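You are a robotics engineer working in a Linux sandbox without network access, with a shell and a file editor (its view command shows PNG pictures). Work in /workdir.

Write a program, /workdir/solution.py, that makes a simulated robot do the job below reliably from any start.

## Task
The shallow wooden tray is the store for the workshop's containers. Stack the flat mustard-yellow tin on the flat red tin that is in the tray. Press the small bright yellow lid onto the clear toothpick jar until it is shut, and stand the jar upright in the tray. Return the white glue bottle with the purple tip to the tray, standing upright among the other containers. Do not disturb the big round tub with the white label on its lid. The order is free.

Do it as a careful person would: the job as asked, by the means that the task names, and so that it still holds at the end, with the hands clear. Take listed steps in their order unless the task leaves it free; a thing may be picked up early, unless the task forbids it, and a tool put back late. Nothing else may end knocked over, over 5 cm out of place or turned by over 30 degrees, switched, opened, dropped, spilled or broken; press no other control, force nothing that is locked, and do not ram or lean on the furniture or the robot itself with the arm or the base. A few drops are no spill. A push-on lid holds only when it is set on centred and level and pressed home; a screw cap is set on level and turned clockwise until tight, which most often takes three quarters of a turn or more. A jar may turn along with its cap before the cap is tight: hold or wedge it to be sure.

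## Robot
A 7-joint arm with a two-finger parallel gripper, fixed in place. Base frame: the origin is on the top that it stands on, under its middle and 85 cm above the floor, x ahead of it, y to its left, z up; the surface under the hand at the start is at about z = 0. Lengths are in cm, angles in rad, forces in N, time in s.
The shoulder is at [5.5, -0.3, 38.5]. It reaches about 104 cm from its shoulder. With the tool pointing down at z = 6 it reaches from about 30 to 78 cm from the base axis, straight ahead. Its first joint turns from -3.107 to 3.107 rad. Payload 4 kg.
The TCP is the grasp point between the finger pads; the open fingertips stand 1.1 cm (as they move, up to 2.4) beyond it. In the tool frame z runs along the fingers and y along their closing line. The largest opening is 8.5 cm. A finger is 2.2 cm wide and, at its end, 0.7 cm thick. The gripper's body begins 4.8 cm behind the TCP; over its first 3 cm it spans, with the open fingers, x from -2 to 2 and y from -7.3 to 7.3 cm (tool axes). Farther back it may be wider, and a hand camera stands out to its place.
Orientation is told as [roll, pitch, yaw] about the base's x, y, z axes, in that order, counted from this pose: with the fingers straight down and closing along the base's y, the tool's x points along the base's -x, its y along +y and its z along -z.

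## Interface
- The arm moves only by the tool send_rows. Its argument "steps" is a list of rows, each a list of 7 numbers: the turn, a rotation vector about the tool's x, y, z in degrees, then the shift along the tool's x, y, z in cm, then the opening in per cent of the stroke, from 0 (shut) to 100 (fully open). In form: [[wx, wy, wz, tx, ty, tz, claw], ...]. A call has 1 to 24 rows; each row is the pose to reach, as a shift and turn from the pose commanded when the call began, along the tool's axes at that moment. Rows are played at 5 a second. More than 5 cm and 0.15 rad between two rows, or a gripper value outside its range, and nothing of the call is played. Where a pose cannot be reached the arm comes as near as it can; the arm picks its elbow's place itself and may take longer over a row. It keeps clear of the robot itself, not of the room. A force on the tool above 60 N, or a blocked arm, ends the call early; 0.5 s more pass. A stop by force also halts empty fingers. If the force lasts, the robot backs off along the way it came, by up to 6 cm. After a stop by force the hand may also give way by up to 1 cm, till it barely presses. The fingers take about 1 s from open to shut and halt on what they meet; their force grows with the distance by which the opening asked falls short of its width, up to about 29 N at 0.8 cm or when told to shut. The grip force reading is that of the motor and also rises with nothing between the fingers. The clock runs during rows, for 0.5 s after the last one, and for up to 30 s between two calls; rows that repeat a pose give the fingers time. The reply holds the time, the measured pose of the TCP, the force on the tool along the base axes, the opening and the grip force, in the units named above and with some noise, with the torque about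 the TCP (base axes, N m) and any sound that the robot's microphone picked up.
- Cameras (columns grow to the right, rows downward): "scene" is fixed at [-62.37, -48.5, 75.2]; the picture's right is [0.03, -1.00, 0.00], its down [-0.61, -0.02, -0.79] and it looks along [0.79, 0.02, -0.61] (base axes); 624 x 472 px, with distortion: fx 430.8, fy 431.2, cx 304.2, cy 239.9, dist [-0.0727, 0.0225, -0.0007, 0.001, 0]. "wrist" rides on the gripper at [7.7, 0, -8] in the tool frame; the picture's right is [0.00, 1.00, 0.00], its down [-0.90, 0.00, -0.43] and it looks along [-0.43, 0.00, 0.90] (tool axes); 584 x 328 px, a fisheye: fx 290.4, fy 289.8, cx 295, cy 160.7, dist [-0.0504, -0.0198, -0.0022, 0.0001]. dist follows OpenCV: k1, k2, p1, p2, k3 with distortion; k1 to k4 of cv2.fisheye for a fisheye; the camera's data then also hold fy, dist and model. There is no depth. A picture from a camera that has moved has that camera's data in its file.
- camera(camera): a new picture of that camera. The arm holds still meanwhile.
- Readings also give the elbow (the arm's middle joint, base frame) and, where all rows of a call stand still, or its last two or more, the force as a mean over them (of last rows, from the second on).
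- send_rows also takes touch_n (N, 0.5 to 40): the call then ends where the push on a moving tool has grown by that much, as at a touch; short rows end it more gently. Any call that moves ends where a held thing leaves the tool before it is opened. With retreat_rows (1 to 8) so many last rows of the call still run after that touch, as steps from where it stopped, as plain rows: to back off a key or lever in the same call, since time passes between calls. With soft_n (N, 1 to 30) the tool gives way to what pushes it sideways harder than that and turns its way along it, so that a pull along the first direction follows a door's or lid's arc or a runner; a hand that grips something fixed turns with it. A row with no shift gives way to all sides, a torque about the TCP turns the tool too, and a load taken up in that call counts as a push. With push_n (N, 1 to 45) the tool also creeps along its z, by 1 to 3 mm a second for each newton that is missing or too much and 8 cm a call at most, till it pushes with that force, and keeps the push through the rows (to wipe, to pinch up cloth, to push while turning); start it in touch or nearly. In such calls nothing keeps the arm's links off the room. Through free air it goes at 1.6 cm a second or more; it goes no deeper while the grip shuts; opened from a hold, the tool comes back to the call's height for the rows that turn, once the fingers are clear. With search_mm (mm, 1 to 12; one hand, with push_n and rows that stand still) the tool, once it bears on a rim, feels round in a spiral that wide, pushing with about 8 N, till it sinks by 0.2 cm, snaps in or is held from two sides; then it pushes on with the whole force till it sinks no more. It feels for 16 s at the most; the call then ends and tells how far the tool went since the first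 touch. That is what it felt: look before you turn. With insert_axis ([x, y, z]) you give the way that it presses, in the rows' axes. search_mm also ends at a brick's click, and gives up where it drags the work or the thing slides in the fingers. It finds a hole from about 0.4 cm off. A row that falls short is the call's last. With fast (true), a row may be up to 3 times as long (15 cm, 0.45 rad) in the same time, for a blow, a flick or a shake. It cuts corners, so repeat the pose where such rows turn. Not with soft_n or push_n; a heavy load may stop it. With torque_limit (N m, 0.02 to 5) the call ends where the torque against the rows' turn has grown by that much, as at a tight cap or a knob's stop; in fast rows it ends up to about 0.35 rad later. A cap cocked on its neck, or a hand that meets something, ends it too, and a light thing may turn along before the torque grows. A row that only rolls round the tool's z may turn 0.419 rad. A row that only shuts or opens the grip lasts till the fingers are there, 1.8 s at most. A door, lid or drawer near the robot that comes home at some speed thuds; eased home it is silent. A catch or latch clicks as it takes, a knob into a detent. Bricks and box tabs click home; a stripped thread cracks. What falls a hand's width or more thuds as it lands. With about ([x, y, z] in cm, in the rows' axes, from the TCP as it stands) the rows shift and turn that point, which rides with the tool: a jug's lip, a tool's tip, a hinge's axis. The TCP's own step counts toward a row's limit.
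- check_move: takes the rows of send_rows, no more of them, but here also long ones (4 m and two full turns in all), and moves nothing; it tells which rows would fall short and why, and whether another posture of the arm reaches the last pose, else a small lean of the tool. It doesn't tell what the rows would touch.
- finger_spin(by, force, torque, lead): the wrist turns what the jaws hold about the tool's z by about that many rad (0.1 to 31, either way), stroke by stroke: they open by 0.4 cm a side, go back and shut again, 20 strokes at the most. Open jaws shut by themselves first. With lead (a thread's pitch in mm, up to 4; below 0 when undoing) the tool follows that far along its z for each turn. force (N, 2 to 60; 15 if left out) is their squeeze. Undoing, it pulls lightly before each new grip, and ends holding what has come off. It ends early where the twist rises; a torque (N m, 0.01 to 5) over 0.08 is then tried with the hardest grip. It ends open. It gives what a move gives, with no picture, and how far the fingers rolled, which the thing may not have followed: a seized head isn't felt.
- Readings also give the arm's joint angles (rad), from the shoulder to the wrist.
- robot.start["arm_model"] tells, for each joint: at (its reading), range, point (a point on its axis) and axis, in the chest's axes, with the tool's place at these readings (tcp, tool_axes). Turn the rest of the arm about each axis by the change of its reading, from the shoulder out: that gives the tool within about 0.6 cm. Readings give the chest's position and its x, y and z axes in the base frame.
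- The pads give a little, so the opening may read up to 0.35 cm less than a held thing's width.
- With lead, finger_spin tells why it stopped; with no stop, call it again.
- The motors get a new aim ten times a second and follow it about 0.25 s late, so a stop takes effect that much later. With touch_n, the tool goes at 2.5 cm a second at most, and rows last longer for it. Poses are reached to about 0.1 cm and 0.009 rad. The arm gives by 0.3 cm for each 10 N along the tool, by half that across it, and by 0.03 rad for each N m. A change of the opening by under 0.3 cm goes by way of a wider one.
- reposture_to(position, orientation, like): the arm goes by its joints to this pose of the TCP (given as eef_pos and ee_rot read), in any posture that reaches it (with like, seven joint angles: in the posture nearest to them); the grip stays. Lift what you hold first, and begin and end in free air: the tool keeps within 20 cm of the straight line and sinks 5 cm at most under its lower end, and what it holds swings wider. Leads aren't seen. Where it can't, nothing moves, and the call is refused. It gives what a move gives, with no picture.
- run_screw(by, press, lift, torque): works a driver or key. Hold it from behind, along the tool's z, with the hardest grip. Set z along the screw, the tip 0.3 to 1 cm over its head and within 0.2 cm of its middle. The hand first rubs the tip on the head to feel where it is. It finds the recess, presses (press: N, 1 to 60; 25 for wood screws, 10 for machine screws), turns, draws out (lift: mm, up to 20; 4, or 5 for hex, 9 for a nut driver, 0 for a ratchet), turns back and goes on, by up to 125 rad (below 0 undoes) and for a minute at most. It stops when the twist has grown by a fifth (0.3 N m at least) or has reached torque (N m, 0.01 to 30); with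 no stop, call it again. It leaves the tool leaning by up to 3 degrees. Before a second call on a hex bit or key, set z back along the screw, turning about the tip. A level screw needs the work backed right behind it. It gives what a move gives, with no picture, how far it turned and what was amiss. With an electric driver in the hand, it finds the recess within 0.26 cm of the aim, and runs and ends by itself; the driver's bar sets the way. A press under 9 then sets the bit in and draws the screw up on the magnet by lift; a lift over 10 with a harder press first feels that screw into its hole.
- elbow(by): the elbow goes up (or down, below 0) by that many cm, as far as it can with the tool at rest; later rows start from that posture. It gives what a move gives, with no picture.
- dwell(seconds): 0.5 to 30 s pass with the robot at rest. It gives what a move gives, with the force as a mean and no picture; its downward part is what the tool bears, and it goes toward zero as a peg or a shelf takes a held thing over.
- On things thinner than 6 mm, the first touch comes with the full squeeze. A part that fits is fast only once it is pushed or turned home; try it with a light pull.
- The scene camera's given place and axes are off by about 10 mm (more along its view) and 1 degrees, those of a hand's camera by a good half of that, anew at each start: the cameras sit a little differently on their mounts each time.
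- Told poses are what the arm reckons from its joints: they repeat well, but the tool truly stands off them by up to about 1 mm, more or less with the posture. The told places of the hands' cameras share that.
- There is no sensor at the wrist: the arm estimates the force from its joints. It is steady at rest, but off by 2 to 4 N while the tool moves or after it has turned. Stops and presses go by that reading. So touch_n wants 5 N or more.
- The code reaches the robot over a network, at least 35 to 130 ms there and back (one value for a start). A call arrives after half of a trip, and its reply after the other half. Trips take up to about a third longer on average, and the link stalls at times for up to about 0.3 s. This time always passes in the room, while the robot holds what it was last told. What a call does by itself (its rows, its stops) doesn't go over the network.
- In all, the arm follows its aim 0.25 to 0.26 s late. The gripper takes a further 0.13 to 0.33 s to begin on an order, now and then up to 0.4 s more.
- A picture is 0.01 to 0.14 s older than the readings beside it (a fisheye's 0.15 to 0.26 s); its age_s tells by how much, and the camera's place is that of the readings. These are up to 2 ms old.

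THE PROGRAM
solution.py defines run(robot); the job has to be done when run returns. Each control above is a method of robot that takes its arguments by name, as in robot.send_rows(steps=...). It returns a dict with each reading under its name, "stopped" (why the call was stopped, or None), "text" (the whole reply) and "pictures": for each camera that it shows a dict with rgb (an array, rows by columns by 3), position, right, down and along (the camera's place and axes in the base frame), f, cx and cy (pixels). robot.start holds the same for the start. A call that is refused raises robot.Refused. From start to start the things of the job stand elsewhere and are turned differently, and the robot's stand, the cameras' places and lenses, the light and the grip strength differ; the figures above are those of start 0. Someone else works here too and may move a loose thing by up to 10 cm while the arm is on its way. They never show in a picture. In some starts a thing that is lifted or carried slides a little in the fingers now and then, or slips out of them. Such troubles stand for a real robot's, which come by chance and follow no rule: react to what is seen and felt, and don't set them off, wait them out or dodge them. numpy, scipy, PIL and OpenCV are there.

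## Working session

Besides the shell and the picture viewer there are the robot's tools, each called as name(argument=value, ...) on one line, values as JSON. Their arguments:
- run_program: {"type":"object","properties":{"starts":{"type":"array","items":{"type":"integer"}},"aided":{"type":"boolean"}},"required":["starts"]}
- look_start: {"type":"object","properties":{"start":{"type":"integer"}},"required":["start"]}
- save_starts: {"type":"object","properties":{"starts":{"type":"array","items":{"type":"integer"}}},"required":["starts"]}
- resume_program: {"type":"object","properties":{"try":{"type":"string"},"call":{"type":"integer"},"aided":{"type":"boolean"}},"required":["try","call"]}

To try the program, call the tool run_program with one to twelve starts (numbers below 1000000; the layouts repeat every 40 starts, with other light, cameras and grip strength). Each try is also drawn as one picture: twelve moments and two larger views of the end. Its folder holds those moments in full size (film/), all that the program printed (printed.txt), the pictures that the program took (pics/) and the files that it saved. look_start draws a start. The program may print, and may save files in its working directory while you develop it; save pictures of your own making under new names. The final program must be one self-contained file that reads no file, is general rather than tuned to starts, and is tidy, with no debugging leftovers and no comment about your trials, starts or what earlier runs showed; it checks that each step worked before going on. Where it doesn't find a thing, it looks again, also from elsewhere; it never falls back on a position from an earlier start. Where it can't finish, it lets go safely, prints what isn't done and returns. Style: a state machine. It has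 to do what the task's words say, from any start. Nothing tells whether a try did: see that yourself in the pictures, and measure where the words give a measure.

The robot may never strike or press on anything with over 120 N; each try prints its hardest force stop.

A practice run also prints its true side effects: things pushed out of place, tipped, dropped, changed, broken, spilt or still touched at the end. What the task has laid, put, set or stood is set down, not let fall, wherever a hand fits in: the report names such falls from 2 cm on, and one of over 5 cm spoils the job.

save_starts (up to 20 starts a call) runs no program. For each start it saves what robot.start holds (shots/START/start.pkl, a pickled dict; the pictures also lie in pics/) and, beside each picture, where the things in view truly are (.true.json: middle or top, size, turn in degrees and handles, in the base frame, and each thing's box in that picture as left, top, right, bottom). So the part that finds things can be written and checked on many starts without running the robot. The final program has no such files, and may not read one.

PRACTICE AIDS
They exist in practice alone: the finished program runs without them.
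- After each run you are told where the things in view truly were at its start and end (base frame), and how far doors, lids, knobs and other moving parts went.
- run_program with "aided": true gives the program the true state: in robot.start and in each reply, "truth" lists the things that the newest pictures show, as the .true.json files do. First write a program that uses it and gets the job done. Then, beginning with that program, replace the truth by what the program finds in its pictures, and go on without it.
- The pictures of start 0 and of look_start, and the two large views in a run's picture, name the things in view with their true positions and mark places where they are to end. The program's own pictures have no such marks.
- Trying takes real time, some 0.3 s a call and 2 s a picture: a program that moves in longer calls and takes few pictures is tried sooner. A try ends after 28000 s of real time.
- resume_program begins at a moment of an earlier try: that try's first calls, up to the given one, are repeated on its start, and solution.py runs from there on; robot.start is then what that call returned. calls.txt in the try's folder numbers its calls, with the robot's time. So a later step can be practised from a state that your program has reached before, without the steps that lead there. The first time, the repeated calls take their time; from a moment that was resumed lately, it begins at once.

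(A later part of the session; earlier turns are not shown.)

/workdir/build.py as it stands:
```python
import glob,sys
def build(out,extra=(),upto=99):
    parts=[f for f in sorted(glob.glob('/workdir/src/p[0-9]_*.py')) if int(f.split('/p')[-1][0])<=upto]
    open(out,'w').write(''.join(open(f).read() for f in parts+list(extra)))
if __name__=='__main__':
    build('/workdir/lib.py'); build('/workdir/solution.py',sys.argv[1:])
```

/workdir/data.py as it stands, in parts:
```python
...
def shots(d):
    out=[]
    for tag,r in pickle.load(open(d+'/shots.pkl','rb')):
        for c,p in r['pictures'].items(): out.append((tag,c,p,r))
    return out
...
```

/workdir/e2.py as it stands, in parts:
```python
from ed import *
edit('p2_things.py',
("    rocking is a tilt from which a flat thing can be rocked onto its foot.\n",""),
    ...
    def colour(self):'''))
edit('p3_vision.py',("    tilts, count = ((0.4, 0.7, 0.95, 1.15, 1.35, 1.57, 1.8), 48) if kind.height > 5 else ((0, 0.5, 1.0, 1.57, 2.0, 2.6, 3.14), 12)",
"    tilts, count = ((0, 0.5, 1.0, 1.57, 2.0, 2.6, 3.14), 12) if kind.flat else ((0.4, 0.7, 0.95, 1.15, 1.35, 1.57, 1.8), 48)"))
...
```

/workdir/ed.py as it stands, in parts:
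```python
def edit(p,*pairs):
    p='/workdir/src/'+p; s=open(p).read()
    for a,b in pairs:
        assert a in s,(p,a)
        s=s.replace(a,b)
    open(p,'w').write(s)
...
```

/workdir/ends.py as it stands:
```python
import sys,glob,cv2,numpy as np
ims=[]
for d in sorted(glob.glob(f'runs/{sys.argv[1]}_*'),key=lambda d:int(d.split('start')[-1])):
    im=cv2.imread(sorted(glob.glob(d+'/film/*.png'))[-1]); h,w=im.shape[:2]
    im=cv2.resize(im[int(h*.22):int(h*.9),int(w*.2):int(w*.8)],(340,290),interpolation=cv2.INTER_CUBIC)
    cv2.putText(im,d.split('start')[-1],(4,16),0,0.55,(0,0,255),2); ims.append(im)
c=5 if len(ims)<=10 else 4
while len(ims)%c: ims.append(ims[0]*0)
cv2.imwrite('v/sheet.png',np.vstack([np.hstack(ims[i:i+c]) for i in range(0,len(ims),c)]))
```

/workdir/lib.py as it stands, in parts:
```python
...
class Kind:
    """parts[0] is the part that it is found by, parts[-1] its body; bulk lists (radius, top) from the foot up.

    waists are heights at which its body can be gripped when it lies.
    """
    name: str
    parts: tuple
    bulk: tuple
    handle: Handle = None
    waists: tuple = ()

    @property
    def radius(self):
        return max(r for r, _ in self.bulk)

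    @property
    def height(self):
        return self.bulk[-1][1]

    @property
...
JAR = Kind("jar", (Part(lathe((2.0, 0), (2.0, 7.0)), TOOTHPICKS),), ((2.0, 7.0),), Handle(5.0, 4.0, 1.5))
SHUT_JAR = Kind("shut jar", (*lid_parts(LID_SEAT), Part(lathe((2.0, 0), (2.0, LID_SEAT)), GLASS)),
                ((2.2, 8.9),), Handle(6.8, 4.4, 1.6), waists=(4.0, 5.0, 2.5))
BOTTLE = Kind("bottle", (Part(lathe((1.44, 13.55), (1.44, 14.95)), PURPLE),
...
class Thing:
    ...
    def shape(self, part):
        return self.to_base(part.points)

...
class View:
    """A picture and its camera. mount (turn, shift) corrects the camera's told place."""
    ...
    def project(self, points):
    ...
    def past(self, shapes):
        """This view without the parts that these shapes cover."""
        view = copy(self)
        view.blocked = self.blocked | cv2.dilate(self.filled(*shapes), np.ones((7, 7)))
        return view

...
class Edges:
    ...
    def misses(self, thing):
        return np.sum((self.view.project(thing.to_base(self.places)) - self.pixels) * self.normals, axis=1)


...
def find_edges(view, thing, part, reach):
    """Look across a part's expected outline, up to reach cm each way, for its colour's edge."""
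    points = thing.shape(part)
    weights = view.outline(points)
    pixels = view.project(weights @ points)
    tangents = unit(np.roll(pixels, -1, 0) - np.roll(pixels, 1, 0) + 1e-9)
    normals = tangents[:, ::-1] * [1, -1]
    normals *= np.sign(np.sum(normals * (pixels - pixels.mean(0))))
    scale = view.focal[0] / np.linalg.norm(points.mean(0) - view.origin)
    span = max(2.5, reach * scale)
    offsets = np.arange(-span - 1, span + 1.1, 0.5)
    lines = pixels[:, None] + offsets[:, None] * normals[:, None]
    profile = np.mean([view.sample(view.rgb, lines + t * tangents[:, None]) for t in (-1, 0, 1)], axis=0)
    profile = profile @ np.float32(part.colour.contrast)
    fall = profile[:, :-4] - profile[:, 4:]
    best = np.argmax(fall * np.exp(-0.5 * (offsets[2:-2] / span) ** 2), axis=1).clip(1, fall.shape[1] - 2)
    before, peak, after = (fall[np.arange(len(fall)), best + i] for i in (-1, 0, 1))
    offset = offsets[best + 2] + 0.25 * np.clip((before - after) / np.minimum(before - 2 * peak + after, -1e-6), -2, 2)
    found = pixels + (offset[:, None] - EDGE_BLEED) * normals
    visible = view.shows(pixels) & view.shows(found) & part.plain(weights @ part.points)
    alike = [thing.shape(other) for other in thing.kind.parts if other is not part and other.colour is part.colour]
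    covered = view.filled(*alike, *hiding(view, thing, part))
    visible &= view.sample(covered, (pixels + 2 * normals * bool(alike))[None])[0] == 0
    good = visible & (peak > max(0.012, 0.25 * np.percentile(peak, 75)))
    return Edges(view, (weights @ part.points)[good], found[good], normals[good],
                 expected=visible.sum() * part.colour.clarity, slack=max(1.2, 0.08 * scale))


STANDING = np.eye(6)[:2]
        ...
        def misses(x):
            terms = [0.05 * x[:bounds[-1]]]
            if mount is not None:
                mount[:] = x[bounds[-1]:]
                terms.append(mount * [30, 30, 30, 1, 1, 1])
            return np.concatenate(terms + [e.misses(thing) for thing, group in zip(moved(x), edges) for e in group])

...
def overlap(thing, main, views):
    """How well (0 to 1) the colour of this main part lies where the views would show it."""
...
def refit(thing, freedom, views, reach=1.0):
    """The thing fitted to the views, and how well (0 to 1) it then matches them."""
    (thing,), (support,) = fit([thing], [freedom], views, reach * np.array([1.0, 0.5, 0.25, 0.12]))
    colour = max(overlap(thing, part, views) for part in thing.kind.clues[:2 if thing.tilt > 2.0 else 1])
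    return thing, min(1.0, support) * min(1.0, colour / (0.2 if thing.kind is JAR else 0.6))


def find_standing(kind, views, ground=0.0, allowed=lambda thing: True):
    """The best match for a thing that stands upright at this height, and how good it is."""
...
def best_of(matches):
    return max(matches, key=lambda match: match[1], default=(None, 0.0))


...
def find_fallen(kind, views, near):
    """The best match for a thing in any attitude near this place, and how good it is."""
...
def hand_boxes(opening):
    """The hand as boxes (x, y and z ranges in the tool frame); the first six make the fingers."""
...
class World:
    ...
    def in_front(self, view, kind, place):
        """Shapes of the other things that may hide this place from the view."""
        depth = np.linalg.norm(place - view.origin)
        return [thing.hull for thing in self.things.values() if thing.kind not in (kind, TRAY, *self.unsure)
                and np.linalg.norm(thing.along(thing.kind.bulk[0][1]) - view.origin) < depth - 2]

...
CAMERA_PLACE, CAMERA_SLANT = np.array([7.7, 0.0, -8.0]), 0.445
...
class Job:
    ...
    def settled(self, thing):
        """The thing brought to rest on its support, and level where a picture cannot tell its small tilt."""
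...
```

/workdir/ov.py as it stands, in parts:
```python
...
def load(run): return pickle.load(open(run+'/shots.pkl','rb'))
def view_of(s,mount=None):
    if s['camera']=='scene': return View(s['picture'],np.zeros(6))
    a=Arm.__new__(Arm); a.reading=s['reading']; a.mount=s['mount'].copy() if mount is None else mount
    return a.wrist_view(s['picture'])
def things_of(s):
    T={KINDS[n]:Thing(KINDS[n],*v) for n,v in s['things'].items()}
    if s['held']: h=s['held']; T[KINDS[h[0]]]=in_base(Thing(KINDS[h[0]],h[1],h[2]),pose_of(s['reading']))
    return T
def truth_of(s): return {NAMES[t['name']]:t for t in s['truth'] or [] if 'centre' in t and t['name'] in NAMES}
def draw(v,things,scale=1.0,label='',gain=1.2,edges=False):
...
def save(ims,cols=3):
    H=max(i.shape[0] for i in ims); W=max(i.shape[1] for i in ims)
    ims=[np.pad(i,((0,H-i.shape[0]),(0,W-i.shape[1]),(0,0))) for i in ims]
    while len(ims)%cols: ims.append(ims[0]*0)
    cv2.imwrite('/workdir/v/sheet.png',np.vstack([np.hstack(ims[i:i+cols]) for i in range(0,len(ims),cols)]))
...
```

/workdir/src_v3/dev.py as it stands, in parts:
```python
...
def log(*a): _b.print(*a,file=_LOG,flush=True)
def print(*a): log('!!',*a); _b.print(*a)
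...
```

```bash
cd /workdir && cp final_v1.py solution.py && ls runs/029_start21012/pics | grep png | tr '\n' ' '; echo; cat runs/029_start21012/pics/$(ls runs/029_start21012/pics | grep json | sed -n 30p) | tr -d ' \n' | cut -c1-700; echo; sed -n '88,112p' runs/029_start21012/calls.txt | cut -c1-110; grep -n "^INSPECT shut jar" -A8 runs/030_start21012/log.txt | grep -v " t[0-9]" | cut -c1-150
```

```text
000_scene.png 000_wrist.png 001_scene.png 002_wrist.png 006_wrist.png 009_wrist.png 012_wrist.png 014_wrist.png 017_wrist.png 020_wrist.png 024_wrist.png 026_wrist.png 030_wrist.png 033_wrist.png 037_wrist.png 040_wrist.png 048_wrist.png 050_wrist.png 054_wrist.png 057_wrist.png 059_wrist.png 063_wrist.png 066_wrist.png 070_wrist.png 073_wrist.png 076_wrist.png 078_wrist.png 090_wrist.png 092_wrist.png 096_wrist.png 098_wrist.png 101_wrist.png 105_wrist.png 109_wrist.png 112_wrist.png 114_wrist.png 120_wrist.png 123_wrist.png 126_wrist.png 129_wrist.png 132_wrist.png 135_wrist.png 139_wrist.png 141_wrist.png 147_wrist.png 150_wrist.png 155_wrist.png 157_wrist.png 160_wrist.png 164_wrist.png 167_wrist.png 169_wrist.png 175_wrist.png 177_wrist.png 180_wrist.png 182_wrist.png 184_wrist.png 
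{"position":[32.63,-15.85,30.94],"right":[-0.9806,-0.196,-0.0009],"down":[-0.1775,0.8862,0.4277],"along":[-0.083,0.4196,-0.9039],"f":290.4,"cx":295.0,"cy":160.7,"fy":289.8,"dist":[-0.0504,-0.0198,-0.0022,0.0001],"model":"fisheye","age_s":0.241}

88 147.2 s camera
89 150.4 s send_rows
90 150.5 s camera
91 153.7 s send_rows
92 153.8 s camera
93 158.3 s send_rows
94 160.1 s send_rows
95 161.9 s send_rows
96 163.7 s send_rows
97 163.7 s camera
98 167.9 s send_rows
99 168.0 s camera
100 171.4 s send_rows
101 175.0 s send_rows
102 175.1 s camera
103 176.9 s send_rows
104 177.0 s camera
105 178.2 s send_rows
106 181.6 s send_rows
107 181.7 s camera
108 183.5 s send_rows
109 184.6 s dwell
110 184.6 s camera
111 186.7 s send_rows
112 190.4 s send_rows
94:INSPECT shut jar
96-   #68 pic24 [31.1, -8.3, 3.5] tilt 0
98-   #70 pic25 [31.1, -8.3, 3.5] tilt 0
99-      rec shut jar 2 (array([31.1 , -8.15,  0.  ]), 0.0, 0.93)
100-  = shut jar [31.1  -8.15  0.  ] tilt0.00 err[-0.    0.15]
101-CHOOSE shut jar
102-  move shut jar h6.8 w4.4 o6.6 l0.0 r-1.05 -> [ 43.77 -34.07   0.4 ] tilt0.0 homeTrue
--
133:INSPECT shut jar
135-   #95 pic33 [44.0, -34.3, 3.9] tilt 0
137-   #97 pic34 [44.0, -34.3, 3.9] tilt 0
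138-      rec shut jar 2 (array([ 44.01, -34.08,   0.4 ]), 0.0, 0.76)
139-  = shut jar [ 44.01 -34.08   0.4 ] tilt0.00 err[0.01 0.22]
140-CHOOSE shut jar
141-  move bottle h14.1 w2.9 o5.1 l0.3 r0.00 -> [ 47.71 -28.39   0.4 ] tilt0.0 homeTrue
```

```bash
cd /workdir && cat > rp.py <<'E'
from ov import *
import json,glob
from PIL import Image
def pic_view(run,name,mount,width):
    d=json.load(open(f'{run}/pics/{name}_wrist.json')); d['rgb']=np.array(Image.open(f'{run}/pics/{name}_wrist.png').convert('RGB'))
    A=Rotation.from_matrix(np.array([d[k] for k in ('right','down','along')]).T).as_matrix()
    C=np.array([[0,1,0],[-np.cos(CAMERA_SLANT),0,-np.sin(CAMERA_SLANT)],[-np.sin(CAMERA_SLANT),0,np.cos(CAMERA_SLANT)]]).T
    axes=A@C.T; p=np.array(d['position'])-axes@CAMERA_PLACE
    return View(d,mount.copy()).past([p+np.array(list(product(*b)))@axes.T for b in hand_boxes(width)[:6]])
E
python - <<'E'
from rp import *
S=load('runs/030_start21012'); s=S[34]; T=things_of(s); m=s['mount']
V=[pic_view('runs/029_start21012',n,m,6.6) for n in ('120','123')]
j=Job.__new__(Job); j.world=World(dict(T)); j.things=j.world.things; j.things[SHUT_JAR]=Thing(SHUT_JAR,np.array([43.85,-34.05,0.4]))
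views=[v.past(j.world.in_front(v,SHUT_JAR,j.things[SHUT_JAR].mark)) for v in V]
t,sc=refit(j.things[SHUT_JAR],STANDING,views); print('standing',t.foot,sc)
f,sc=find_fallen(SHUT_JAR,views,t.mark); print('fallen',f.foot,f.tilt,sc, j.settled(f).foot)
for tt in (t,f):
  for v in views:
    print([(len(e.pixels),round(e.expected),int(np.sum(np.abs(e.misses(tt))<e.slack))) for e in (find_edges(v,tt,p,0.12) for p in tt.telling_parts)],round(overlap(tt,tt.kind.parts[0],[v]),2))
ims=[]
for tt in (t,f):
  for v in views:
    im=draw(v,[tt],3.0,edges=True); c=(v.project(tt.middle)[0]*3).astype(int); ims.append(im[max(c[1]-200,0):c[1]+200,max(c[0]-200,0):c[0]+200])
save(ims,4)
E
```

```text
standing [ 43.95 -33.95   0.4 ] 0.7212121212121212
fallen [ 44.52 -31.77   0.66] 0.3073208529627147 0.8435374149659864 [ 44.52 -31.77   1.  ]
[(60, 60, 41), (19, 23, 19)] 0.89
[(60, 60, 42), (19, 21, 18)] 0.93
[(60, 60, 58), (5, 28, 3)] 0.9
[(60, 60, 60), (0, 1, 0)] 0.93
```

View /workdir/v/sheet.png

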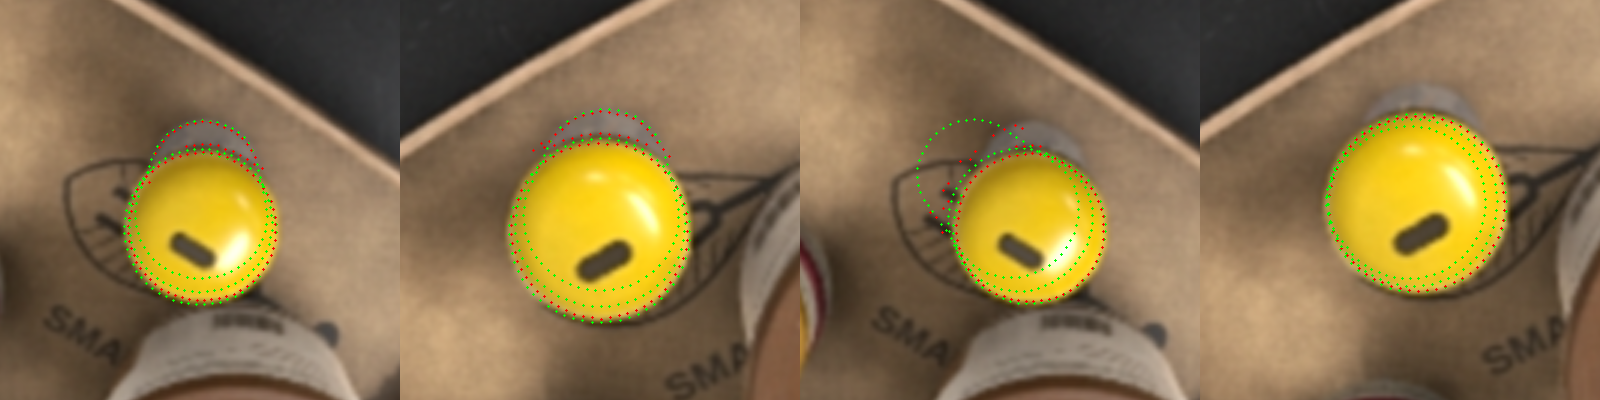

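```bash
cd /workdir && python - <<'E'
import glob,re,collections,numpy as np
R=collections.defaultdict(list)
for f in glob.glob('runs/0[123]*/log.txt'):
    if int(f[5:8])<18: continue
    st=''
    for l in open(f):
        if re.match('[A-Z_]+ ',l): st=l.split()[0]
        m=re.match(r'\s+rec (.*) (\d) \(array\(\[(.*)\]\), ([\d.]+), ([\d.]+)\)',l)
        if m and st in('INSPECT','REVIEW') and float(m[4])==0:
            z=round(float(m[3].split(',')[2]),1); R[m[1],st,abs(z)].append(float(m[5]))
for k,v in sorted(R.items()): print(k,len(v),np.round(np.percentile(v,[0,5,25,50]),2))
E
python - <<'E'
from rp import *
S=load('runs/030_start21012')
for i,z in ((24,0),(25,0),(33,.4),(34,.4)):
    s=S[i]; v=view_of(s); t=truth_of(s)[JAR]['centre']; t=Thing(SHUT_JAR,np.array([t[0],t[1],z])); t,sc=refit(t,STANDING,[v])
    e=find_edges(v,t,t.kind.parts[0],0.25); print(i,round(sc,2),np.round(e.misses(t)[::3],1),np.round(e.places[::3,2],1)[[0,5,10,15]])
E
```

```text
('bottle', 'INSPECT', 0.0) 32 [0.82 0.86 0.92 0.97]
('bottle', 'INSPECT', 0.4) 50 [0.78 0.83 0.89 0.92]
('bottle', 'INSPECT', 3.9) 1 [0.69 0.69 0.69 0.69]
('bottle', 'REVIEW', 0.0) 13 [0.92 0.92 0.93 0.96]
('bottle', 'REVIEW', 0.4) 49 [0.85 0.88 0.91 0.94]
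('bottle', 'REVIEW', 3.9) 1 [0.66 0.66 0.66 0.66]
('jar', 'INSPECT', 0.0) 31 [0.78 0.8  0.98 1.  ]
('jar', 'REVIEW', 0.0) 46 [0.6  0.78 0.98 1.  ]
('lid', 'INSPECT', 0.0) 50 [0.72 0.87 0.96 0.99]
('lid', 'REVIEW', 0.0) 17 [0.66 0.67 0.73 0.76]
('mustard tin', 'INSPECT', 0.0) 36 [0.75 0.84 0.99 1.  ]
('mustard tin', 'INSPECT', 3.0) 56 [0.96 0.98 1.   1.  ]
('mustard tin', 'REVIEW', 0.0) 15 [0.59 0.62 0.66 0.68]
('mustard tin', 'REVIEW', 3.0) 5 [0.86 0.87 0.91 0.91]
('red tin', 'INSPECT', 0.4) 4 [0.95 0.95 0.97 0.98]
('red tin', 'REVIEW', 0.4) 22 [0.7  0.73 0.79 0.86]
('shut jar', 'INSPECT', 0.0) 61 [0.8  0.84 0.91 0.93]
('shut jar', 'INSPECT', 0.4) 42 [0.65 0.7  0.73 0.78]
('shut jar', 'REVIEW', 0.0) 3 [0.92 0.92 0.93 0.94]
24 0.95 [ 0.7  0.4  0.   0.   0.1 -0.3 -0.3  0.4  0.3  0.   0.2  0.2  0.2  0.6  0.8  1.2  1.1  0.9  1.   0.8] [7.8 7.2 7.8 8.3]
25 0.91 [ 1.1  1.   0.7  0.7  0.5  0.2  0.2  0.1  0.1 -0.   0.   0.1 -0.1  0.3  0.3  0.4  0.8  0.9  1.   1.3] [8.3 7.2 7.2 8.3]
33 0.76 [ 1.   1.3  0.4  0.1 -0.   0.1 -0.2  0.   0.4 -0.1  0.2  0.3  0.3  0.6  1.   1.1  1.4  1.3  1.4  1.2] [7.8 7.2 7.8 8.3]
34 0.7 [ 1.8  1.7  1.1  1.   0.8  0.   0.2  0.2 -0.  -0.1 -0.2  0.1  0.1  0.4  0.6  0.9  1.3  1.3  1.2  1.6] [8.3 7.2 7.2 8.3]
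```

```bash
cd /workdir && python - <<'E'
from ed import *
edit('p2_things.py',("""    waists are heights at which its body can be gripped when it lies.
""","""    waists are heights at which its body can be gripped when it lies; slack is how far a seen edge may lie off its shape.
""".replace("; slack is how far a seen edge may lie off its shape.",".\n    slack is how far a seen edge may lie off its outline and still count as on it.")),
("""    waists: tuple = ()
""","""    waists: tuple = ()
    slack: float = 0.08
"""),("waists=(4.0, 5.0, 2.5))","waists=(4.0, 5.0, 2.5), slack=0.13)"))
edit('p3_vision.py',("slack=max(1.2, 0.08 * scale))","slack=max(1.2, thing.kind.slack * scale))"))
E
python - <<'E'
import build; build.build('/workdir/lib.py')
E
cat > t19.py <<'E'
from ov import *
import glob
part=int(sys.argv[1])
for d in sorted(glob.glob('runs/0*/shots.pkl'))[part::2]:
    d=d[:-10]
    try: S=load(d)
    except Exception: continue
    for i in range(1,len(S)):
        a,b=S[i-1],S[i]
        if not(a['subject']==b['subject']=='shut jar' and a['state']==b['state'] and a['state'] in('inspect','fallen')): continue
        if i+1<len(S) and S[i+1]['state']==a['state'] and S[i+1]['subject']=='shut jar': continue
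        tr=truth_of(b).get(JAR)
        if not tr or (tr['tilt']<5 and (tr['centre'][2]<3.7 or int(d[5:8])<18)): continue
        try: T=things_of(b); V=[view_of(a),view_of(b)]
        except Exception: continue
        c=np.array(tr['centre']); W=World(T)
        V=[v.past(W.in_front(v,SHUT_JAR,c)) for v in V]; out=[]
        for sl in (0.08,0.13):
            object.__setattr__(SHUT_JAR,'slack',sl)
            t,s=best_of(find_standing(SHUT_JAR,V,h) for h in (0,.4)); f,fs=find_fallen(SHUT_JAR,V,c)
            out.append(f"up {s:.2f} fall {fs:.2f} t{f.tilt if f else 0:.2f}")
        print(d[5:],'true',tr['tilt'],'|',' | '.join(out),flush=True)
E
(timeout 560 python t19.py 0 > o1.txt 2>&1 & timeout 560 python t19.py 1 > o2.txt 2>&1; wait); cat o1.txt o2.txt | awk '$3>=5' ; cat o1.txt o2.txt | awk '$3<5' | sort -k6 -n | head -12;  cat o1.txt o2.txt | awk '$3<5' | wc -l
```

```text
Traceback (most recent call last):
  File "/workdir/t19.py", line 10, in <module>
    if not(a['subject']==b['subject']=='shut jar' and a['state']==b['state'] and a['state'] in('inspect','fallen')): continue
Traceback (most recent call last):
  File "/workdir/t19.py", line 10, in <module>
    if not(a['subject']==b['subject']=='shut jar' and a['state']==b['state'] and a['state'] in('inspect','fallen')): continue
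           ~^^^^^^^^^^^
KeyError: 'subject'
KeyError: 'subject'
4
```

```bash
cd /workdir && sed -i "s/if not(a\['subject'\]==b\['subject'\]/if not(a.get('subject')==b.get('subject')/" t19.py && (timeout 560 python t19.py 0 > o1.txt 2>&1 & timeout 560 python t19.py 1 > o2.txt 2>&1; wait); cat o1.txt o2.txt | awk '$3>=5' | cut -c1-100 ; cat o1.txt o2.txt | awk '$3<5' | sort -k6 -n | head -10;  cat o1.txt o2.txt | awk '$3<5{n++; if(min==""||$12<min)min=$12; d=$14-$12; if(d>mx)mx=d} END{print n,min,mx}'
```

```text
Traceback (most recent call last):
  File "/workdir/t19.py", line 10, in <module>
    if not(a.get('subject')==b.get('subject')=='shut jar' and a['state']==b['state'] and a['state'] 
AttributeError: 'tuple' object has no attribute 'get'
Traceback (most recent call last):
  File "/workdir/t19.py", line 10, in <module>
    if not(a.get('subject')==b.get('subject')=='shut jar' and a['state']==b['state'] and a['state'] 
AttributeError: 'tuple' object has no attribute 'get'
           ^^^^^
           ^^^^^
2  
```

```bash
cd /workdir && sed -i "s/^    for i in range(1,len(S)):/    if not S or not isinstance(S[0],dict): continue\n    for i in range(1,len(S)):/" t19.py && (timeout 560 python t19.py 0 > o1.txt 2>&1 & timeout 560 python t19.py 1 > o2.txt 2>&1; wait); cat o1.txt o2.txt | awk '$3>=5' | cut -c1-100 ; cat o1.txt o2.txt | awk '$3<5' | sort -k6 -n | head -10;  cat o1.txt o2.txt | awk '$3<5{n++; if(min==""||$12<min)min=$12; d=$14-$12; if(d>mx)mx=d} END{print n,min,mx}'
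```

```text
016_start49 true 66 | up 0.10 fall 0.90 t1.14 | up 0.14 fall 1.00 t1.14
016_start56 true 88 | up 0.01 fall 0.91 t1.54 | up 0.01 fall 1.00 t1.54
020_start114 true 88 | up 0.05 fall 0.91 t1.57 | up 0.06 fall 0.97 t1.57
020_start114 true 89 | up 0.05 fall 0.90 t1.60 | up 0.07 fall 0.94 t1.61
020_start114 true 89 | up 0.06 fall 0.86 t1.60 | up 0.09 fall 0.95 t1.60
020_start114 true 89 | up 0.06 fall 0.85 t1.60 | up 0.09 fall 0.94 t1.60
020_start114 true 89 | up 0.06 fall 0.90 t1.60 | up 0.09 fall 0.97 t1.60
020_start114 true 89 | up 0.06 fall 0.88 t1.57 | up 0.08 fall 0.95 t1.59
020_start114 true 89 | up 0.06 fall 0.87 t1.60 | up 0.09 fall 0.94 t1.60
020_start114 true 89 | up 0.06 fall 0.88 t1.60 | up 0.09 fall 0.96 t1.60
020_start114 true 89 | up 0.06 fall 0.86 t1.58 | up 0.09 fall 0.94 t1.59
020_start114 true 89 | up 0.06 fall 0.88 t1.59 | up 0.08 fall 0.96 t1.59
020_start114 true 89 | up 0.05 fall 0.86 t1.59 | up 0.08 fall 0.92 t1.57
020_start114 true 89 | up 0.07 fall 0.89 t1.60 | up 0.09 fall 0.98 t1.60
020_start114 true 89 | up 0.06 fall 0.85 t1.59 | up 0.09 fall 0.92 t1.59
020_start114 true 89 | up 0.06 fall 0.87 t1.60 | up 0.08 fall 0.95 t1.60
021_start121 true 88 | up 0.05 fall 0.88 t1.54 | up 0.07 fall 0.98 t1.54
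025_start128 true 51 | up 0.24 fall 0.90 t0.87 | up 0.32 fall 0.99 t0.87
016_start42 true 88 | up 0.04 fall 0.89 t1.55 | up 0.05 fall 0.98 t1.55
020_start113 true 88 | up 0.03 fall 0.91 t1.51 | up 0.03 fall 1.00 t1.52
020_start113 true 89 | up 0.05 fall 0.89 t1.57 | up 0.07 fall 0.99 t1.56
020_start113 true 90 | up 0.00 fall 0.01 t1.96 | up 0.00 fall 0.01 t1.96
020_start113 true 90 | up 0.00 fall 0.00 t0.00 | up 0.00 fall 0.00 t0.00
020_start117 true 88 | up 0.06 fall 0.93 t1.56 | up 0.08 fall 0.99 t1.56
020_start117 true 89 | up 0.04 fall 0.93 t1.57 | up 0.06 fall 0.96 t1.57
020_start117 true 90 | up 0.00 fall 0.31 t3.05 | up 0.00 fall 0.31 t3.05
025_start131 true 88 | up 0.04 fall 0.97 t1.52 | up 0.06 fall 1.00 t1.52
026_start136 true 0 | up 0.75 fall 0.79 t0.05 | up 0.95 fall 0.69 t0.30
025_start129 true 0 | up 0.81 fall 0.73 t0.37 | up 0.88 fall 0.73 t0.37
021_start119 true 0 | up 0.83 fall 0.75 t0.45 | up 0.96 fall 0.75 t0.45
025_start123 true 0 | up 0.83 fall 0.95 t0.01 | up 0.90 fall 0.71 t0.33
026_start135 true 0 | up 0.86 fall 0.78 t0.34 | up 0.96 fall 0.78 t0.34
027_start134 true 0 | up 0.86 fall 0.80 t0.06 | up 0.94 fall 0.80 t0.06
027_start139 true 0 | up 0.86 fall 0.76 t0.64 | up 0.95 fall 0.76 t0.64
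025_start130 true 0 | up 0.87 fall 0.94 t0.01 | up 0.95 fall 0.95 t0.01
018_start73 true 0 | up 0.88 fall 0.95 t0.01 | up 0.95 fall 0.96 t0.01
021_start124 true 0 | up 0.88 fall 0.83 t0.35 | up 0.96 fall 0.83 t0.35
42 0.88 0.01
```

```bash
cd /workdir && python build.py && cp solution.py final_v2.py && diff final_v1.py final_v2.py; python -c "import solution"
```

```text
233a234
>     slack is how far a seen edge may lie off its outline and still count as on it.
239a241
>     slack: float = 0.08
283c285
<                 ((2.2, 8.9),), Handle(6.8, 4.4, 1.6), waists=(4.0, 5.0, 2.5))
---
>                 ((2.2, 8.9),), Handle(6.8, 4.4, 1.6), waists=(4.0, 5.0, 2.5), slack=0.13)
531c533
<                  expected=visible.sum() * part.colour.clarity, slack=max(1.2, 0.08 * scale))
---
>                  expected=visible.sum() * part.colour.clarity, slack=max(1.2, thing.kind.slack * scale))
```

run_program(starts=[30021,31022,32023,33024,34025,35026,36027,37028,38029,39030], aided=false)

```text
start 30021: the program ran to its end; ended at 217 s after 133 calls; force stops 0; side effects: none; picture: runs/031_start30021/film.png
truly, at the start (base frame, cm): wax tin middle [16.3, -23.3, 1.2], turned -45.0 degrees; stain tin middle [38.5, -25.8, 1.6], turned -45.0 degrees; toothpick jar middle [27.6, -12.0, 3.5], turned -45.0 degrees; parts tray top [36.8, -33.9, 0.4], turned -45.0 degrees; glue bottle middle [47.0, -63.1, 8.8], turned 168.0 degrees; wood filler tub middle [30.4, -36.8, 4.8], turned -45.0 degrees; lid middle [30.4, -36.8, 9.2], turned -45.0 degrees; parts tray middle [36.8, -33.9, 2.0], turned -45.0 degrees; stain tin lid middle [38.5, -25.8, 2.5], turned -45.0 degrees; wax tin lid middle [16.3, -23.3, 2.2], turned -45.0 degrees; toothpick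 middle [27.5, -13.3, 3.5], turned -45.0 degrees; toothpick middle [28.3, -13.2, 3.5], turned 97.0 degrees; toothpick middle [27.8, -13.1, 3.6], turned 81.0 degrees; toothpick middle [28.3, -12.9, 3.6], turned -154.0 degrees; toothpick middle [28.7, -12.9, 3.6], turned -138.0 degrees; toothpick middle [28.6, -12.5, 3.5], turned -29.0 degrees
truly, at the end (base frame, cm): wax tin middle [38.4, -25.9, 4.2], turned 33.0 degrees; stain tin middle [38.6, -25.8, 1.6], turned -45.0 degrees; toothpick jar middle [40.2, -37.8, 3.9], turned -34.0 degrees; glue bottle middle [44.2, -32.0, 9.1], turned -176.0 degrees; wood filler tub middle [30.4, -36.8, 4.8], turned -45.0 degrees; lid middle [30.4, -36.8, 9.2], turned -45.0 degrees; toothpick jar lid middle [40.2, -37.8, 7.9], turned -85.0 degrees; toothpick middle [40.4, -39.0, 3.9], turned -32.0 degrees; toothpick middle [40.6, -38.8, 3.9], turned 92.0 degrees; toothpick middle [41.1, -38.5, 3.9], turned -143.0 degrees; toothpick middle [41.2, -38.8, 3.9], turned 111.0 degrees; toothpick middle [41.3, -38.2, 3.9], turned -19.0 degrees; toothpick middle [41.4, -38.5, 3.9], turned -125.0 degrees; toothpick middle [41.7, -38.1, 3.9], turned -110.0 degrees; toothpick middle [41.6, -37.5, 3.9], turned 14.0 degrees; wax tin lid middle [38.4, -25.9, 5.1], turned 33.0 degrees

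start 31022: the program ran to its end; ended at 351 s after 218 calls; force stops 0; side effects: none; picture: runs/031_start31022/film.png
truly, at the start (base frame, cm): wax tin middle [0.0, -28.0, 1.2], turned -90.0 degrees; stain tin middle [14.0, -45.5, 1.6], turned -90.0 degrees; toothpick jar middle [16.0, -28.0, 3.5], turned -90.0 degrees; parts tray top [7.0, -50.0, 0.4], turned -90.0 degrees; glue bottle middle [22.0, -84.6, 8.8], turned -171.0 degrees; wood filler tub middle [0.5, -47.5, 4.8], turned -90.0 degrees; stain tin lid middle [14.0, -45.5, 2.5], turned -90.0 degrees
truly, at the end (base frame, cm): wax tin middle [14.0, -45.8, 4.2], turned -138.0 degrees; stain tin middle [14.0, -45.5, 1.6], turned -90.0 degrees; toothpick jar middle [5.8, -55.1, 3.9], turned -20.0 degrees; parts tray top [7.0, -50.0, 0.4], turned -90.0 degrees; glue bottle middle [12.8, -54.0, 9.1], turned -180.0 degrees; wood filler tub middle [0.5, -47.5, 4.8], turned -90.0 degrees; lid middle [0.5, -47.5, 9.2], turned -90.0 degrees; toothpick jar lid middle [5.8, -55.1, 7.9], turned 3.0 degrees; wax tin lid middle [14.0, -45.8, 5.1], turned -138.0 degrees; stain tin lid middle [14.0, -45.5, 2.5], turned -90.0 degrees; parts tray middle [7.0, -50.0, 2.0], turned -90.0 degrees
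truly, parts that move: left low cupboard door turns from 0 (shut) to 108 (open) degrees: 0 at the start, 0 to 0 on the way, 0 at the end
carry: stopped in row 9: the held thing left the tool; the commanded pose is now the measured one
carry: stopped in row 12: the held thing left the tool; the commanded pose is now the measured one
carry: stopped in row 12: the held thing left the tool; the commanded pose is now the measured one

start 32023: the program ran to its end; ended at 215 s after 128 calls; force stops 0; side effects: none; picture: runs/031_start32023/film.png
truly, at the start (base frame, cm): wax tin middle [5.0, -23.0, 1.2], turned -90.0 degrees; stain tin middle [19.0, -40.5, 1.6], turned -90.0 degrees; toothpick jar middle [21.0, -23.0, 3.5], turned -90.0 degrees; parts tray top [12.0, -45.0, 0.4], turned -90.0 degrees; glue bottle middle [1.7, -85.2, 8.8], turned -32.0 degrees; wood filler tub middle [5.5, -42.5, 4.8], turned -90.0 degrees; stain tin lid middle [19.0, -40.5, 2.5], turned -90.0 degrees; lid middle [5.5, -42.5, 9.2], turned -90.0 degrees; parts tray middle [12.0, -45.0, 2.0], turned -90.0 degrees; wax tin lid middle [5.0, -23.0, 2.2], turned -90.0 degrees
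truly, at the end (base frame, cm): wax tin middle [19.1, -40.6, 4.2], turned -130.0 degrees; stain tin middle [19.0, -40.5, 1.6], turned -90.0 degrees; toothpick jar middle [12.0, -50.0, 3.9], turned -88.0 degrees; parts tray top [12.0, -45.0, 0.4], turned -90.0 degrees; glue bottle middle [18.9, -49.3, 9.1], turned -15.0 degrees; wood filler tub middle [5.5, -42.5, 4.8], turned -90.0 degrees; toothpick jar lid middle [12.0, -50.0, 7.9], turned -66.0 degrees; lid middle [5.5, -42.5, 9.2], turned -90.0 degrees; wax tin lid middle [19.1, -40.6, 5.1], turned -130.0 degrees; stain tin lid middle [19.0, -40.5, 2.5], turned -90.0 degrees; parts tray middle [12.0, -45.0, 2.0], turned -90.0 degrees

start 33024: the program ran to its end; ended at 212 s after 127 calls; force stops 0; side effects: none; picture: runs/031_start33024/film.png
truly, at the start (base frame, cm): wax tin middle [19.8, -19.8, 1.2], turned -45.0 degrees; stain tin middle [42.1, -22.3, 1.6], turned -45.0 degrees; toothpick jar middle [31.1, -8.5, 3.5], turned -45.0 degrees; glue bottle middle [55.4, -65.2, 8.8], turned 148.0 degrees; wood filler tub middle [34.0, -33.2, 4.8], turned -45.0 degrees; lid middle [34.0, -33.2, 9.2], turned -45.0 degrees; parts tray middle [40.3, -30.4, 2.0], turned -45.0 degrees; stain tin lid middle [42.1, -22.3, 2.5], turned -45.0 degrees; toothpick jar lid middle [63.7, -39.6, 1.4], turned -45.0 degrees; toothpick middle [31.9, -9.7, 3.5], turned 97.0 degrees; toothpick middle [32.2, -9.3, 3.6], turned -138.0 degrees; toothpick middle [31.3, -9.6, 3.6], turned 81.0 degrees; toothpick middle [31.1, -9.7, 3.5], turned -45.0 degrees; toothpick middle [32.5, -9.0, 3.6], turned -122.0 degrees; toothpick middle [32.1, -9.0, 3.5], turned -29.0 degrees; toothpick middle [31.7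, -9.1, 3.5], turned -170.0 degrees
truly, at the end (base frame, cm): wax tin middle [42.1, -22.3, 4.2], turned -41.0 degrees; stain tin middle [42.1, -22.3, 1.6], turned -45.0 degrees; toothpick jar middle [43.6, -34.5, 3.9], turned 21.0 degrees; parts tray top [40.3, -30.4, 0.4], turned -45.0 degrees; glue bottle middle [47.8, -28.7, 9.1], turned 167.0 degrees; wood filler tub middle [34.0, -33.2, 4.8], turned -45.0 degrees; toothpick jar lid middle [43.6, -34.5, 7.9], turned 38.0 degrees; lid middle [34.0, -33.2, 9.2], turned -45.0 degrees; wax tin lid middle [42.1, -22.3, 5.1], turned -41.0 degrees; stain tin lid middle [42.1, -22.3, 2.5], turned -45.0 degrees; parts tray middle [40.3, -30.4, 2.0], turned -45.0 degrees
truly, parts that move: left low cupboard door turns from 0 (shut) to 108 (open) degrees: 0 at the start, 0 to 0 on the way, 0 at the end

start 34025: the program ran to its end; ended at 220 s after 131 calls; force stops 0; side effects: none; picture: runs/031_start34025/film.png
truly, at the start (base frame, cm): wax tin middle [16.3, -23.3, 1.2], turned -45.0 degrees; stain tin middle [38.5, -25.8, 1.6], turned -45.0 degrees; toothpick jar middle [27.6, -12.0, 3.5], turned -45.0 degrees; parts tray top [36.8, -33.9, 0.4], turned -45.0 degrees; glue bottle middle [37.8, -62.3, 8.8], turned -74.0 degrees; wood filler tub middle [30.4, -36.8, 4.8], turned -45.0 degrees; lid middle [30.4, -36.8, 9.2], turned -45.0 degrees; wax tin lid middle [16.3, -23.3, 2.2], turned -45.0 degrees; parts tray middle [36.8, -33.9, 2.0], turned -45.0 degrees
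truly, at the end (base frame, cm): wax tin middle [38.7, -25.9, 4.2], turned 34.0 degrees; stain tin middle [38.5, -25.8, 1.6], turned -45.0 degrees; toothpick jar middle [40.1, -38.2, 3.9], turned -34.0 degrees; parts tray top [36.8, -33.9, 0.4], turned -45.0 degrees; glue bottle middle [44.0, -32.4, 9.1], turned -21.0 degrees; wood filler tub middle [30.4, -36.8, 4.8], turned -45.0 degrees; lid middle [30.4, -36.8, 9.2], turned -45.0 degrees; toothpick jar lid middle [40.1, -38.2, 7.9], turned -4.0 degrees; wax tin lid middle [38.7, -25.9, 5.1], turned 34.0 degrees; stain tin lid middle [38.5, -25.8, 2.5], turned -45.0 degrees; parts tray middle [36.8, -33.9, 2.0], turned -45.0 degrees
truly, parts that move: left low cupboard door turns from 0 (shut) to 108 (open) degrees: 0 at the start, 0 to 0 on the way, 0 at the end

start 35026: the program ran to its end; ended at 223 s after 133 calls; force stops 0; side effects: none; picture: runs/031_start35026/film.png
truly, at the start (base frame, cm): wax tin middle [0.0, -28.0, 1.2], turned -90.0 degrees; stain tin middle [14.0, -45.5, 1.6], turned -90.0 degrees; toothpick jar middle [16.0, -28.0, 3.5], turned -90.0 degrees; parts tray top [7.0, -50.0, 0.4], turned -90.0 degrees; glue bottle middle [22.4, -84.0, 8.8], turned -28.0 degrees; wood filler tub middle [0.5, -47.5, 4.8], turned -90.0 degrees; stain tin lid middle [14.0, -45.5, 2.5], turned -90.0 degrees; pickup spring middle [18.2, -55.2, 0.6], turned -46.0 degrees; toothpick middle [16.6, -29.4, 3.6], turned -167.0 degrees; toothpick middle [17.1, -28.9, 3.6], turned -42.0 degrees; toothpick middle [16.8, -29.1, 3.6], turned -58.0 degrees; toothpick middle [17.2, -28.5, 3.5], turned 83.0 degrees; toothpick middle [16.2, -29.4, 3.6], turned 177.0 degrees;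 toothpick middle [16.3, -29.1, 3.5], turned -74.0 degrees; toothpick middle [17.3, -28.1, 3.5], turned 99.0 degrees; toothpick middle [15.7, -29.4, 3.5], turned 52.0 degrees
truly, at the end (base frame, cm): wax tin middle [13.9, -45.6, 4.2], turned -27.0 degrees; stain tin middle [14.0, -45.5, 1.6], turned -90.0 degrees; toothpick jar middle [6.7, -55.3, 3.9], turned -88.0 degrees; parts tray top [7.0, -50.0, 0.4], turned -90.0 degrees; glue bottle middle [13.7, -54.1, 9.1], turned -34.0 degrees; wood filler tub middle [0.5, -47.5, 4.8], turned -90.0 degrees; lid middle [0.5, -47.5, 9.2], turned -90.0 degrees; toothpick jar lid middle [6.7, -55.3, 7.9], turned -32.0 degrees; wax tin lid middle [13.9, -45.6, 5.1], turned -27.0 degrees; parts tray middle [7.0, -50.0, 2.0], turned -90.0 degrees; stain tin lid middle [14.0, -45.5, 2.5], turned -90.0 degrees
truly, parts that move: left low cupboard door turns from 0 (shut) to 108 (open) degrees: 0 at the start, 0 to 0 on the way, 0 at the end

start 36027: the program ran to its end; ended at 262 s after 156 calls; force stops 0; side effects: none; picture: runs/031_start36027/film.png
truly, at the start (base frame, cm): wax tin middle [19.8, -19.8, 1.2], turned -45.0 degrees; stain tin middle [42.1, -22.3, 1.6], turned -45.0 degrees; toothpick jar middle [31.1, -8.5, 3.5], turned -45.0 degrees; parts tray top [40.3, -30.4, 0.4], turned -45.0 degrees; glue bottle middle [74.1, -64.7, 8.8], turned 104.0 degrees; wood filler tub middle [34.0, -33.2, 4.8], turned -45.0 degrees; lid middle [34.0, -33.2, 9.2], turned -45.0 degrees; parts tray middle [40.3, -30.4, 2.0], turned -45.0 degrees; stain tin lid middle [42.1, -22.3, 2.5], turned -45.0 degrees; wax tin lid middle [19.8, -19.8, 2.2], turned -45.0 degrees; toothpick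 jar lid middle [63.7, -39.6, 1.4], turned -45.0 degrees; toothpick middle [31.1, -9.7, 3.5], turned -45.0 degrees; toothpick middle [31.9, -9.7, 3.5], turned 97.0 degrees; toothpick middle [31.3, -9.6, 3.6], turned 81.0 degrees; toothpick middle [30.4, -9.6, 3.5], turned -168.0 degrees; toothpick middle [31.9, -9.3, 3.6], turned -154.0 degrees
truly, at the end (base frame, cm): wax tin middle [42.2, -22.3, 4.2], turned -40.0 degrees; stain tin middle [42.1, -22.3, 1.6], turned -45.0 degrees; toothpick jar middle [43.5, -34.3, 3.9], turned 23.0 degrees; parts tray top [40.3, -30.4, 0.4], turned -45.0 degrees; glue bottle middle [47.7, -28.5, 9.1], turned 115.0 degrees; wood filler tub middle [34.0, -33.2, 4.8], turned -45.0 degrees; lid middle [34.0, -33.2, 9.2], turned -45.0 degrees; toothpick jar lid middle [43.5, -34.3, 7.9], turned 57.0 degrees; toothpick middle [44.3, -35.3, 3.9], turned -99.0 degrees; toothpick middle [43.8, -34.6, 3.8], turned -115.0 degrees; wax tin lid middle [42.2, -22.3, 5.1], turned -40.0 degrees; parts tray middle [40.3, -30.4, 2.0], turned -45.0 degrees; stain tin lid middle [42.1, -22.3, 2.5], turned -45.0 degrees
truly, parts that move: left low cupboard door turns from 0 (shut) to 108 (open) degrees: 0 at the start, 0 to 0 on the way, 0 at the end
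carry: stopped in row 8: the held thing left the tool; the commanded pose is now the measured one

start 37028: the program ran to its end; ended at 272 s after 164 calls; force stops 0; side effects: none; picture: runs/031_start37028/film.png
truly, at the start (base frame, cm): wax tin middle [19.8, -19.8, 1.2], turned -45.0 degrees; stain tin middle [42.1, -22.3, 1.6], turned -45.0 degrees; toothpick jar middle [31.1, -8.5, 3.5], turned -45.0 degrees; parts tray top [40.3, -30.4, 0.4], turned -45.0 degrees; glue bottle middle [61.3, -71.8, 8.8], turned 156.0 degrees; wood filler tub middle [34.0, -33.2, 4.8], turned -45.0 degrees; stain tin lid middle [42.1, -22.3, 2.5], turned -45.0 degrees; wax tin lid middle [19.8, -19.8, 2.2], turned -45.0 degrees
truly, at the end (base frame, cm): wax tin middle [42.1, -22.3, 4.2], turned -42.0 degrees; toothpick jar middle [43.9, -34.4, 3.9], turned 21.0 degrees; parts tray top [40.3, -30.4, 0.4], turned -45.0 degrees; glue bottle middle [47.7, -28.7, 9.1], turned 174.0 degrees; wood filler tub middle [34.0, -33.2, 4.8], turned -45.0 degrees; toothpick jar lid middle [43.9, -34.4, 7.9], turned 23.0 degrees; lid middle [34.0, -33.2, 9.2], turned -45.0 degrees; wax tin lid middle [42.1, -22.3, 5.1], turned -42.0 degrees; stain tin lid middle [42.1, -22.3, 2.5], turned -45.0 degrees; parts tray middle [40.3, -30.4, 2.0], turned -45.0 degrees
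carry: stopped in row 12: the held thing left the tool; the commanded pose is now the measured one

start 38029: the program ran to its end; ended at 278 s after 163 calls; force stops 0; side effects: none; picture: runs/031_start38029/film.png
truly, at the start (base frame, cm): wax tin middle [19.8, -19.8, 1.2], turned -45.0 degrees; stain tin middle [42.1, -22.3, 1.6], turned -45.0 degrees; toothpick jar middle [31.1, -8.5, 3.5], turned -45.0 degrees; parts tray top [40.3, -30.4, 0.4], turned -45.0 degrees; glue bottle middle [46.3, -54.4, 8.8], turned 160.0 degrees; wood filler tub middle [34.0, -33.2, 4.8], turned -45.0 degrees; lid middle [34.0, -33.2, 9.2], turned -45.0 degrees; parts tray middle [40.3, -30.4, 2.0], turned -45.0 degrees; wax tin lid middle [19.8, -19.8, 2.2], turned -45.0 degrees; stain tin lid middle [42.1, -22.3, 2.5], turned -45.0 degrees; toothpick middle [31.1, -9.7, 3.5], turned -45.0 degrees; toothpick middle [31.9, -9.7, 3.5], turned 97.0 degrees; toothpick middle [31.3, -9.6, 3.6], turned 81.0 degrees; toothpick middle [31.9, -9.3, 3.6], turned -154.0 degrees; toothpick middle [32.2, -9.3, 3.6], turned -138.0 degrees; toothpick middle [32.5, -9.0, 3.6], turned -122.0 degrees
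truly, at the end (base frame, cm): wax tin middle [42.0, -22.4, 4.2], turned -108.0 degrees; stain tin middle [42.1, -22.3, 1.6], turned -45.0 degrees; toothpick jar middle [43.6, -34.4, 3.9], turned 22.0 degrees; parts tray top [40.3, -30.4, 0.4], turned -45.0 degrees; glue bottle middle [47.5, -28.5, 9.1], turned -151.0 degrees; wood filler tub middle [34.0, -33.2, 4.8], turned -45.0 degrees; toothpick jar lid middle [43.6, -34.4, 7.9], turned 38.0 degrees; lid middle [34.0, -33.2, 9.2], turned -45.0 degrees; wax tin lid middle [42.0, -22.4, 5.1], turned -108.0 degrees; toothpick middle [44.6, -33.4, 3.9], turned -54.0 degrees; toothpick middle [44.8, -33.8, 3.9], turned -70.0 degrees; toothpick middle [45.0, -34.3, 3.9], turned 166.0 degrees; toothpick middle [44.7, -35.0, 3.9], turned 23.0 degrees; toothpick middle [44.4, -35.3, 3.9], turned 6.0 degrees; toothpick middle [44.2, -35.6, 3.9], turned -98.0 degrees; stain tin lid middle [42.1, -22.3, 2.5], turned -45.0 degrees
carry: stopped in row 10: the held thing left the tool; the commanded pose is now the measured one

start 39030: the program ran to its end; ended at 391 s after 232 calls; force stops 0; side effects: none; picture: runs/031_start39030/film.png
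truly, at the start (base frame, cm): wax tin middle [0.0, -23.0, 1.2], turned -90.0 degrees; stain tin middle [14.0, -40.5, 1.6], turned -90.0 degrees; toothpick jar middle [16.0, -23.0, 3.5], turned -90.0 degrees; parts tray top [7.0, -45.0, 0.4], turned -90.0 degrees; glue bottle middle [13.7, -76.1, 8.8], turned 154.0 degrees; wood filler tub middle [0.5, -42.5, 4.8], turned -90.0 degrees; stain tin lid middle [14.0, -40.5, 2.5], turned -90.0 degrees; lid middle [0.5, -42.5, 9.2], turned -90.0 degrees; parts tray middle [7.0, -45.0, 2.0], turned -90.0 degrees; wax tin lid middle [0.0, -23.0, 2.2], turned -90.0 degrees; toothpick jar lid middle [17.0, -68.0, 1.4], turned -90.0 degrees
truly, at the end (base frame, cm): wax tin middle [13.8, -40.7, 4.2], turned 57.0 degrees; stain tin middle [14.0, -40.5, 1.6], turned -90.0 degrees; toothpick jar middle [6.4, -50.0, 3.9], turned -83.0 degrees; glue bottle middle [13.2, -48.9, 9.1], turned 157.0 degrees; wood filler tub middle [0.5, -42.5, 4.8], turned -90.0 degrees; lid middle [0.5, -42.5, 9.2], turned -90.0 degrees; toothpick jar lid middle [6.4, -50.0, 7.9], turned 177.0 degrees; wax tin lid middle [13.8, -40.7, 5.1], turned 57.0 degrees; parts tray middle [7.0, -45.0, 2.0], turned -90.0 degrees; stain tin lid middle [14.0, -40.5, 2.5], turned -90.0 degrees
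carry: stopped in row 9: the held thing left the tool; the commanded pose is now the measured one
The mustard tin has slid by 0.4 cm in the fingers.
The mustard tin has slid by 0.2 cm in the fingers.
The bottle stands 2 cm from where it was.
The lid has slid by 0.3 cm in the fingers.
carry: the lid needs a fresh grip
The lid has slid by 0.5 cm in the fingers.
carry: the lid needs a fresh grip
```

```bash
cd /workdir && cmp solution.py final_v2.py && wc solution.py && python ends.py 031 && ls v/sheet.png
```

```text
 1869 10622 89448 solution.py
v/sheet.png
```

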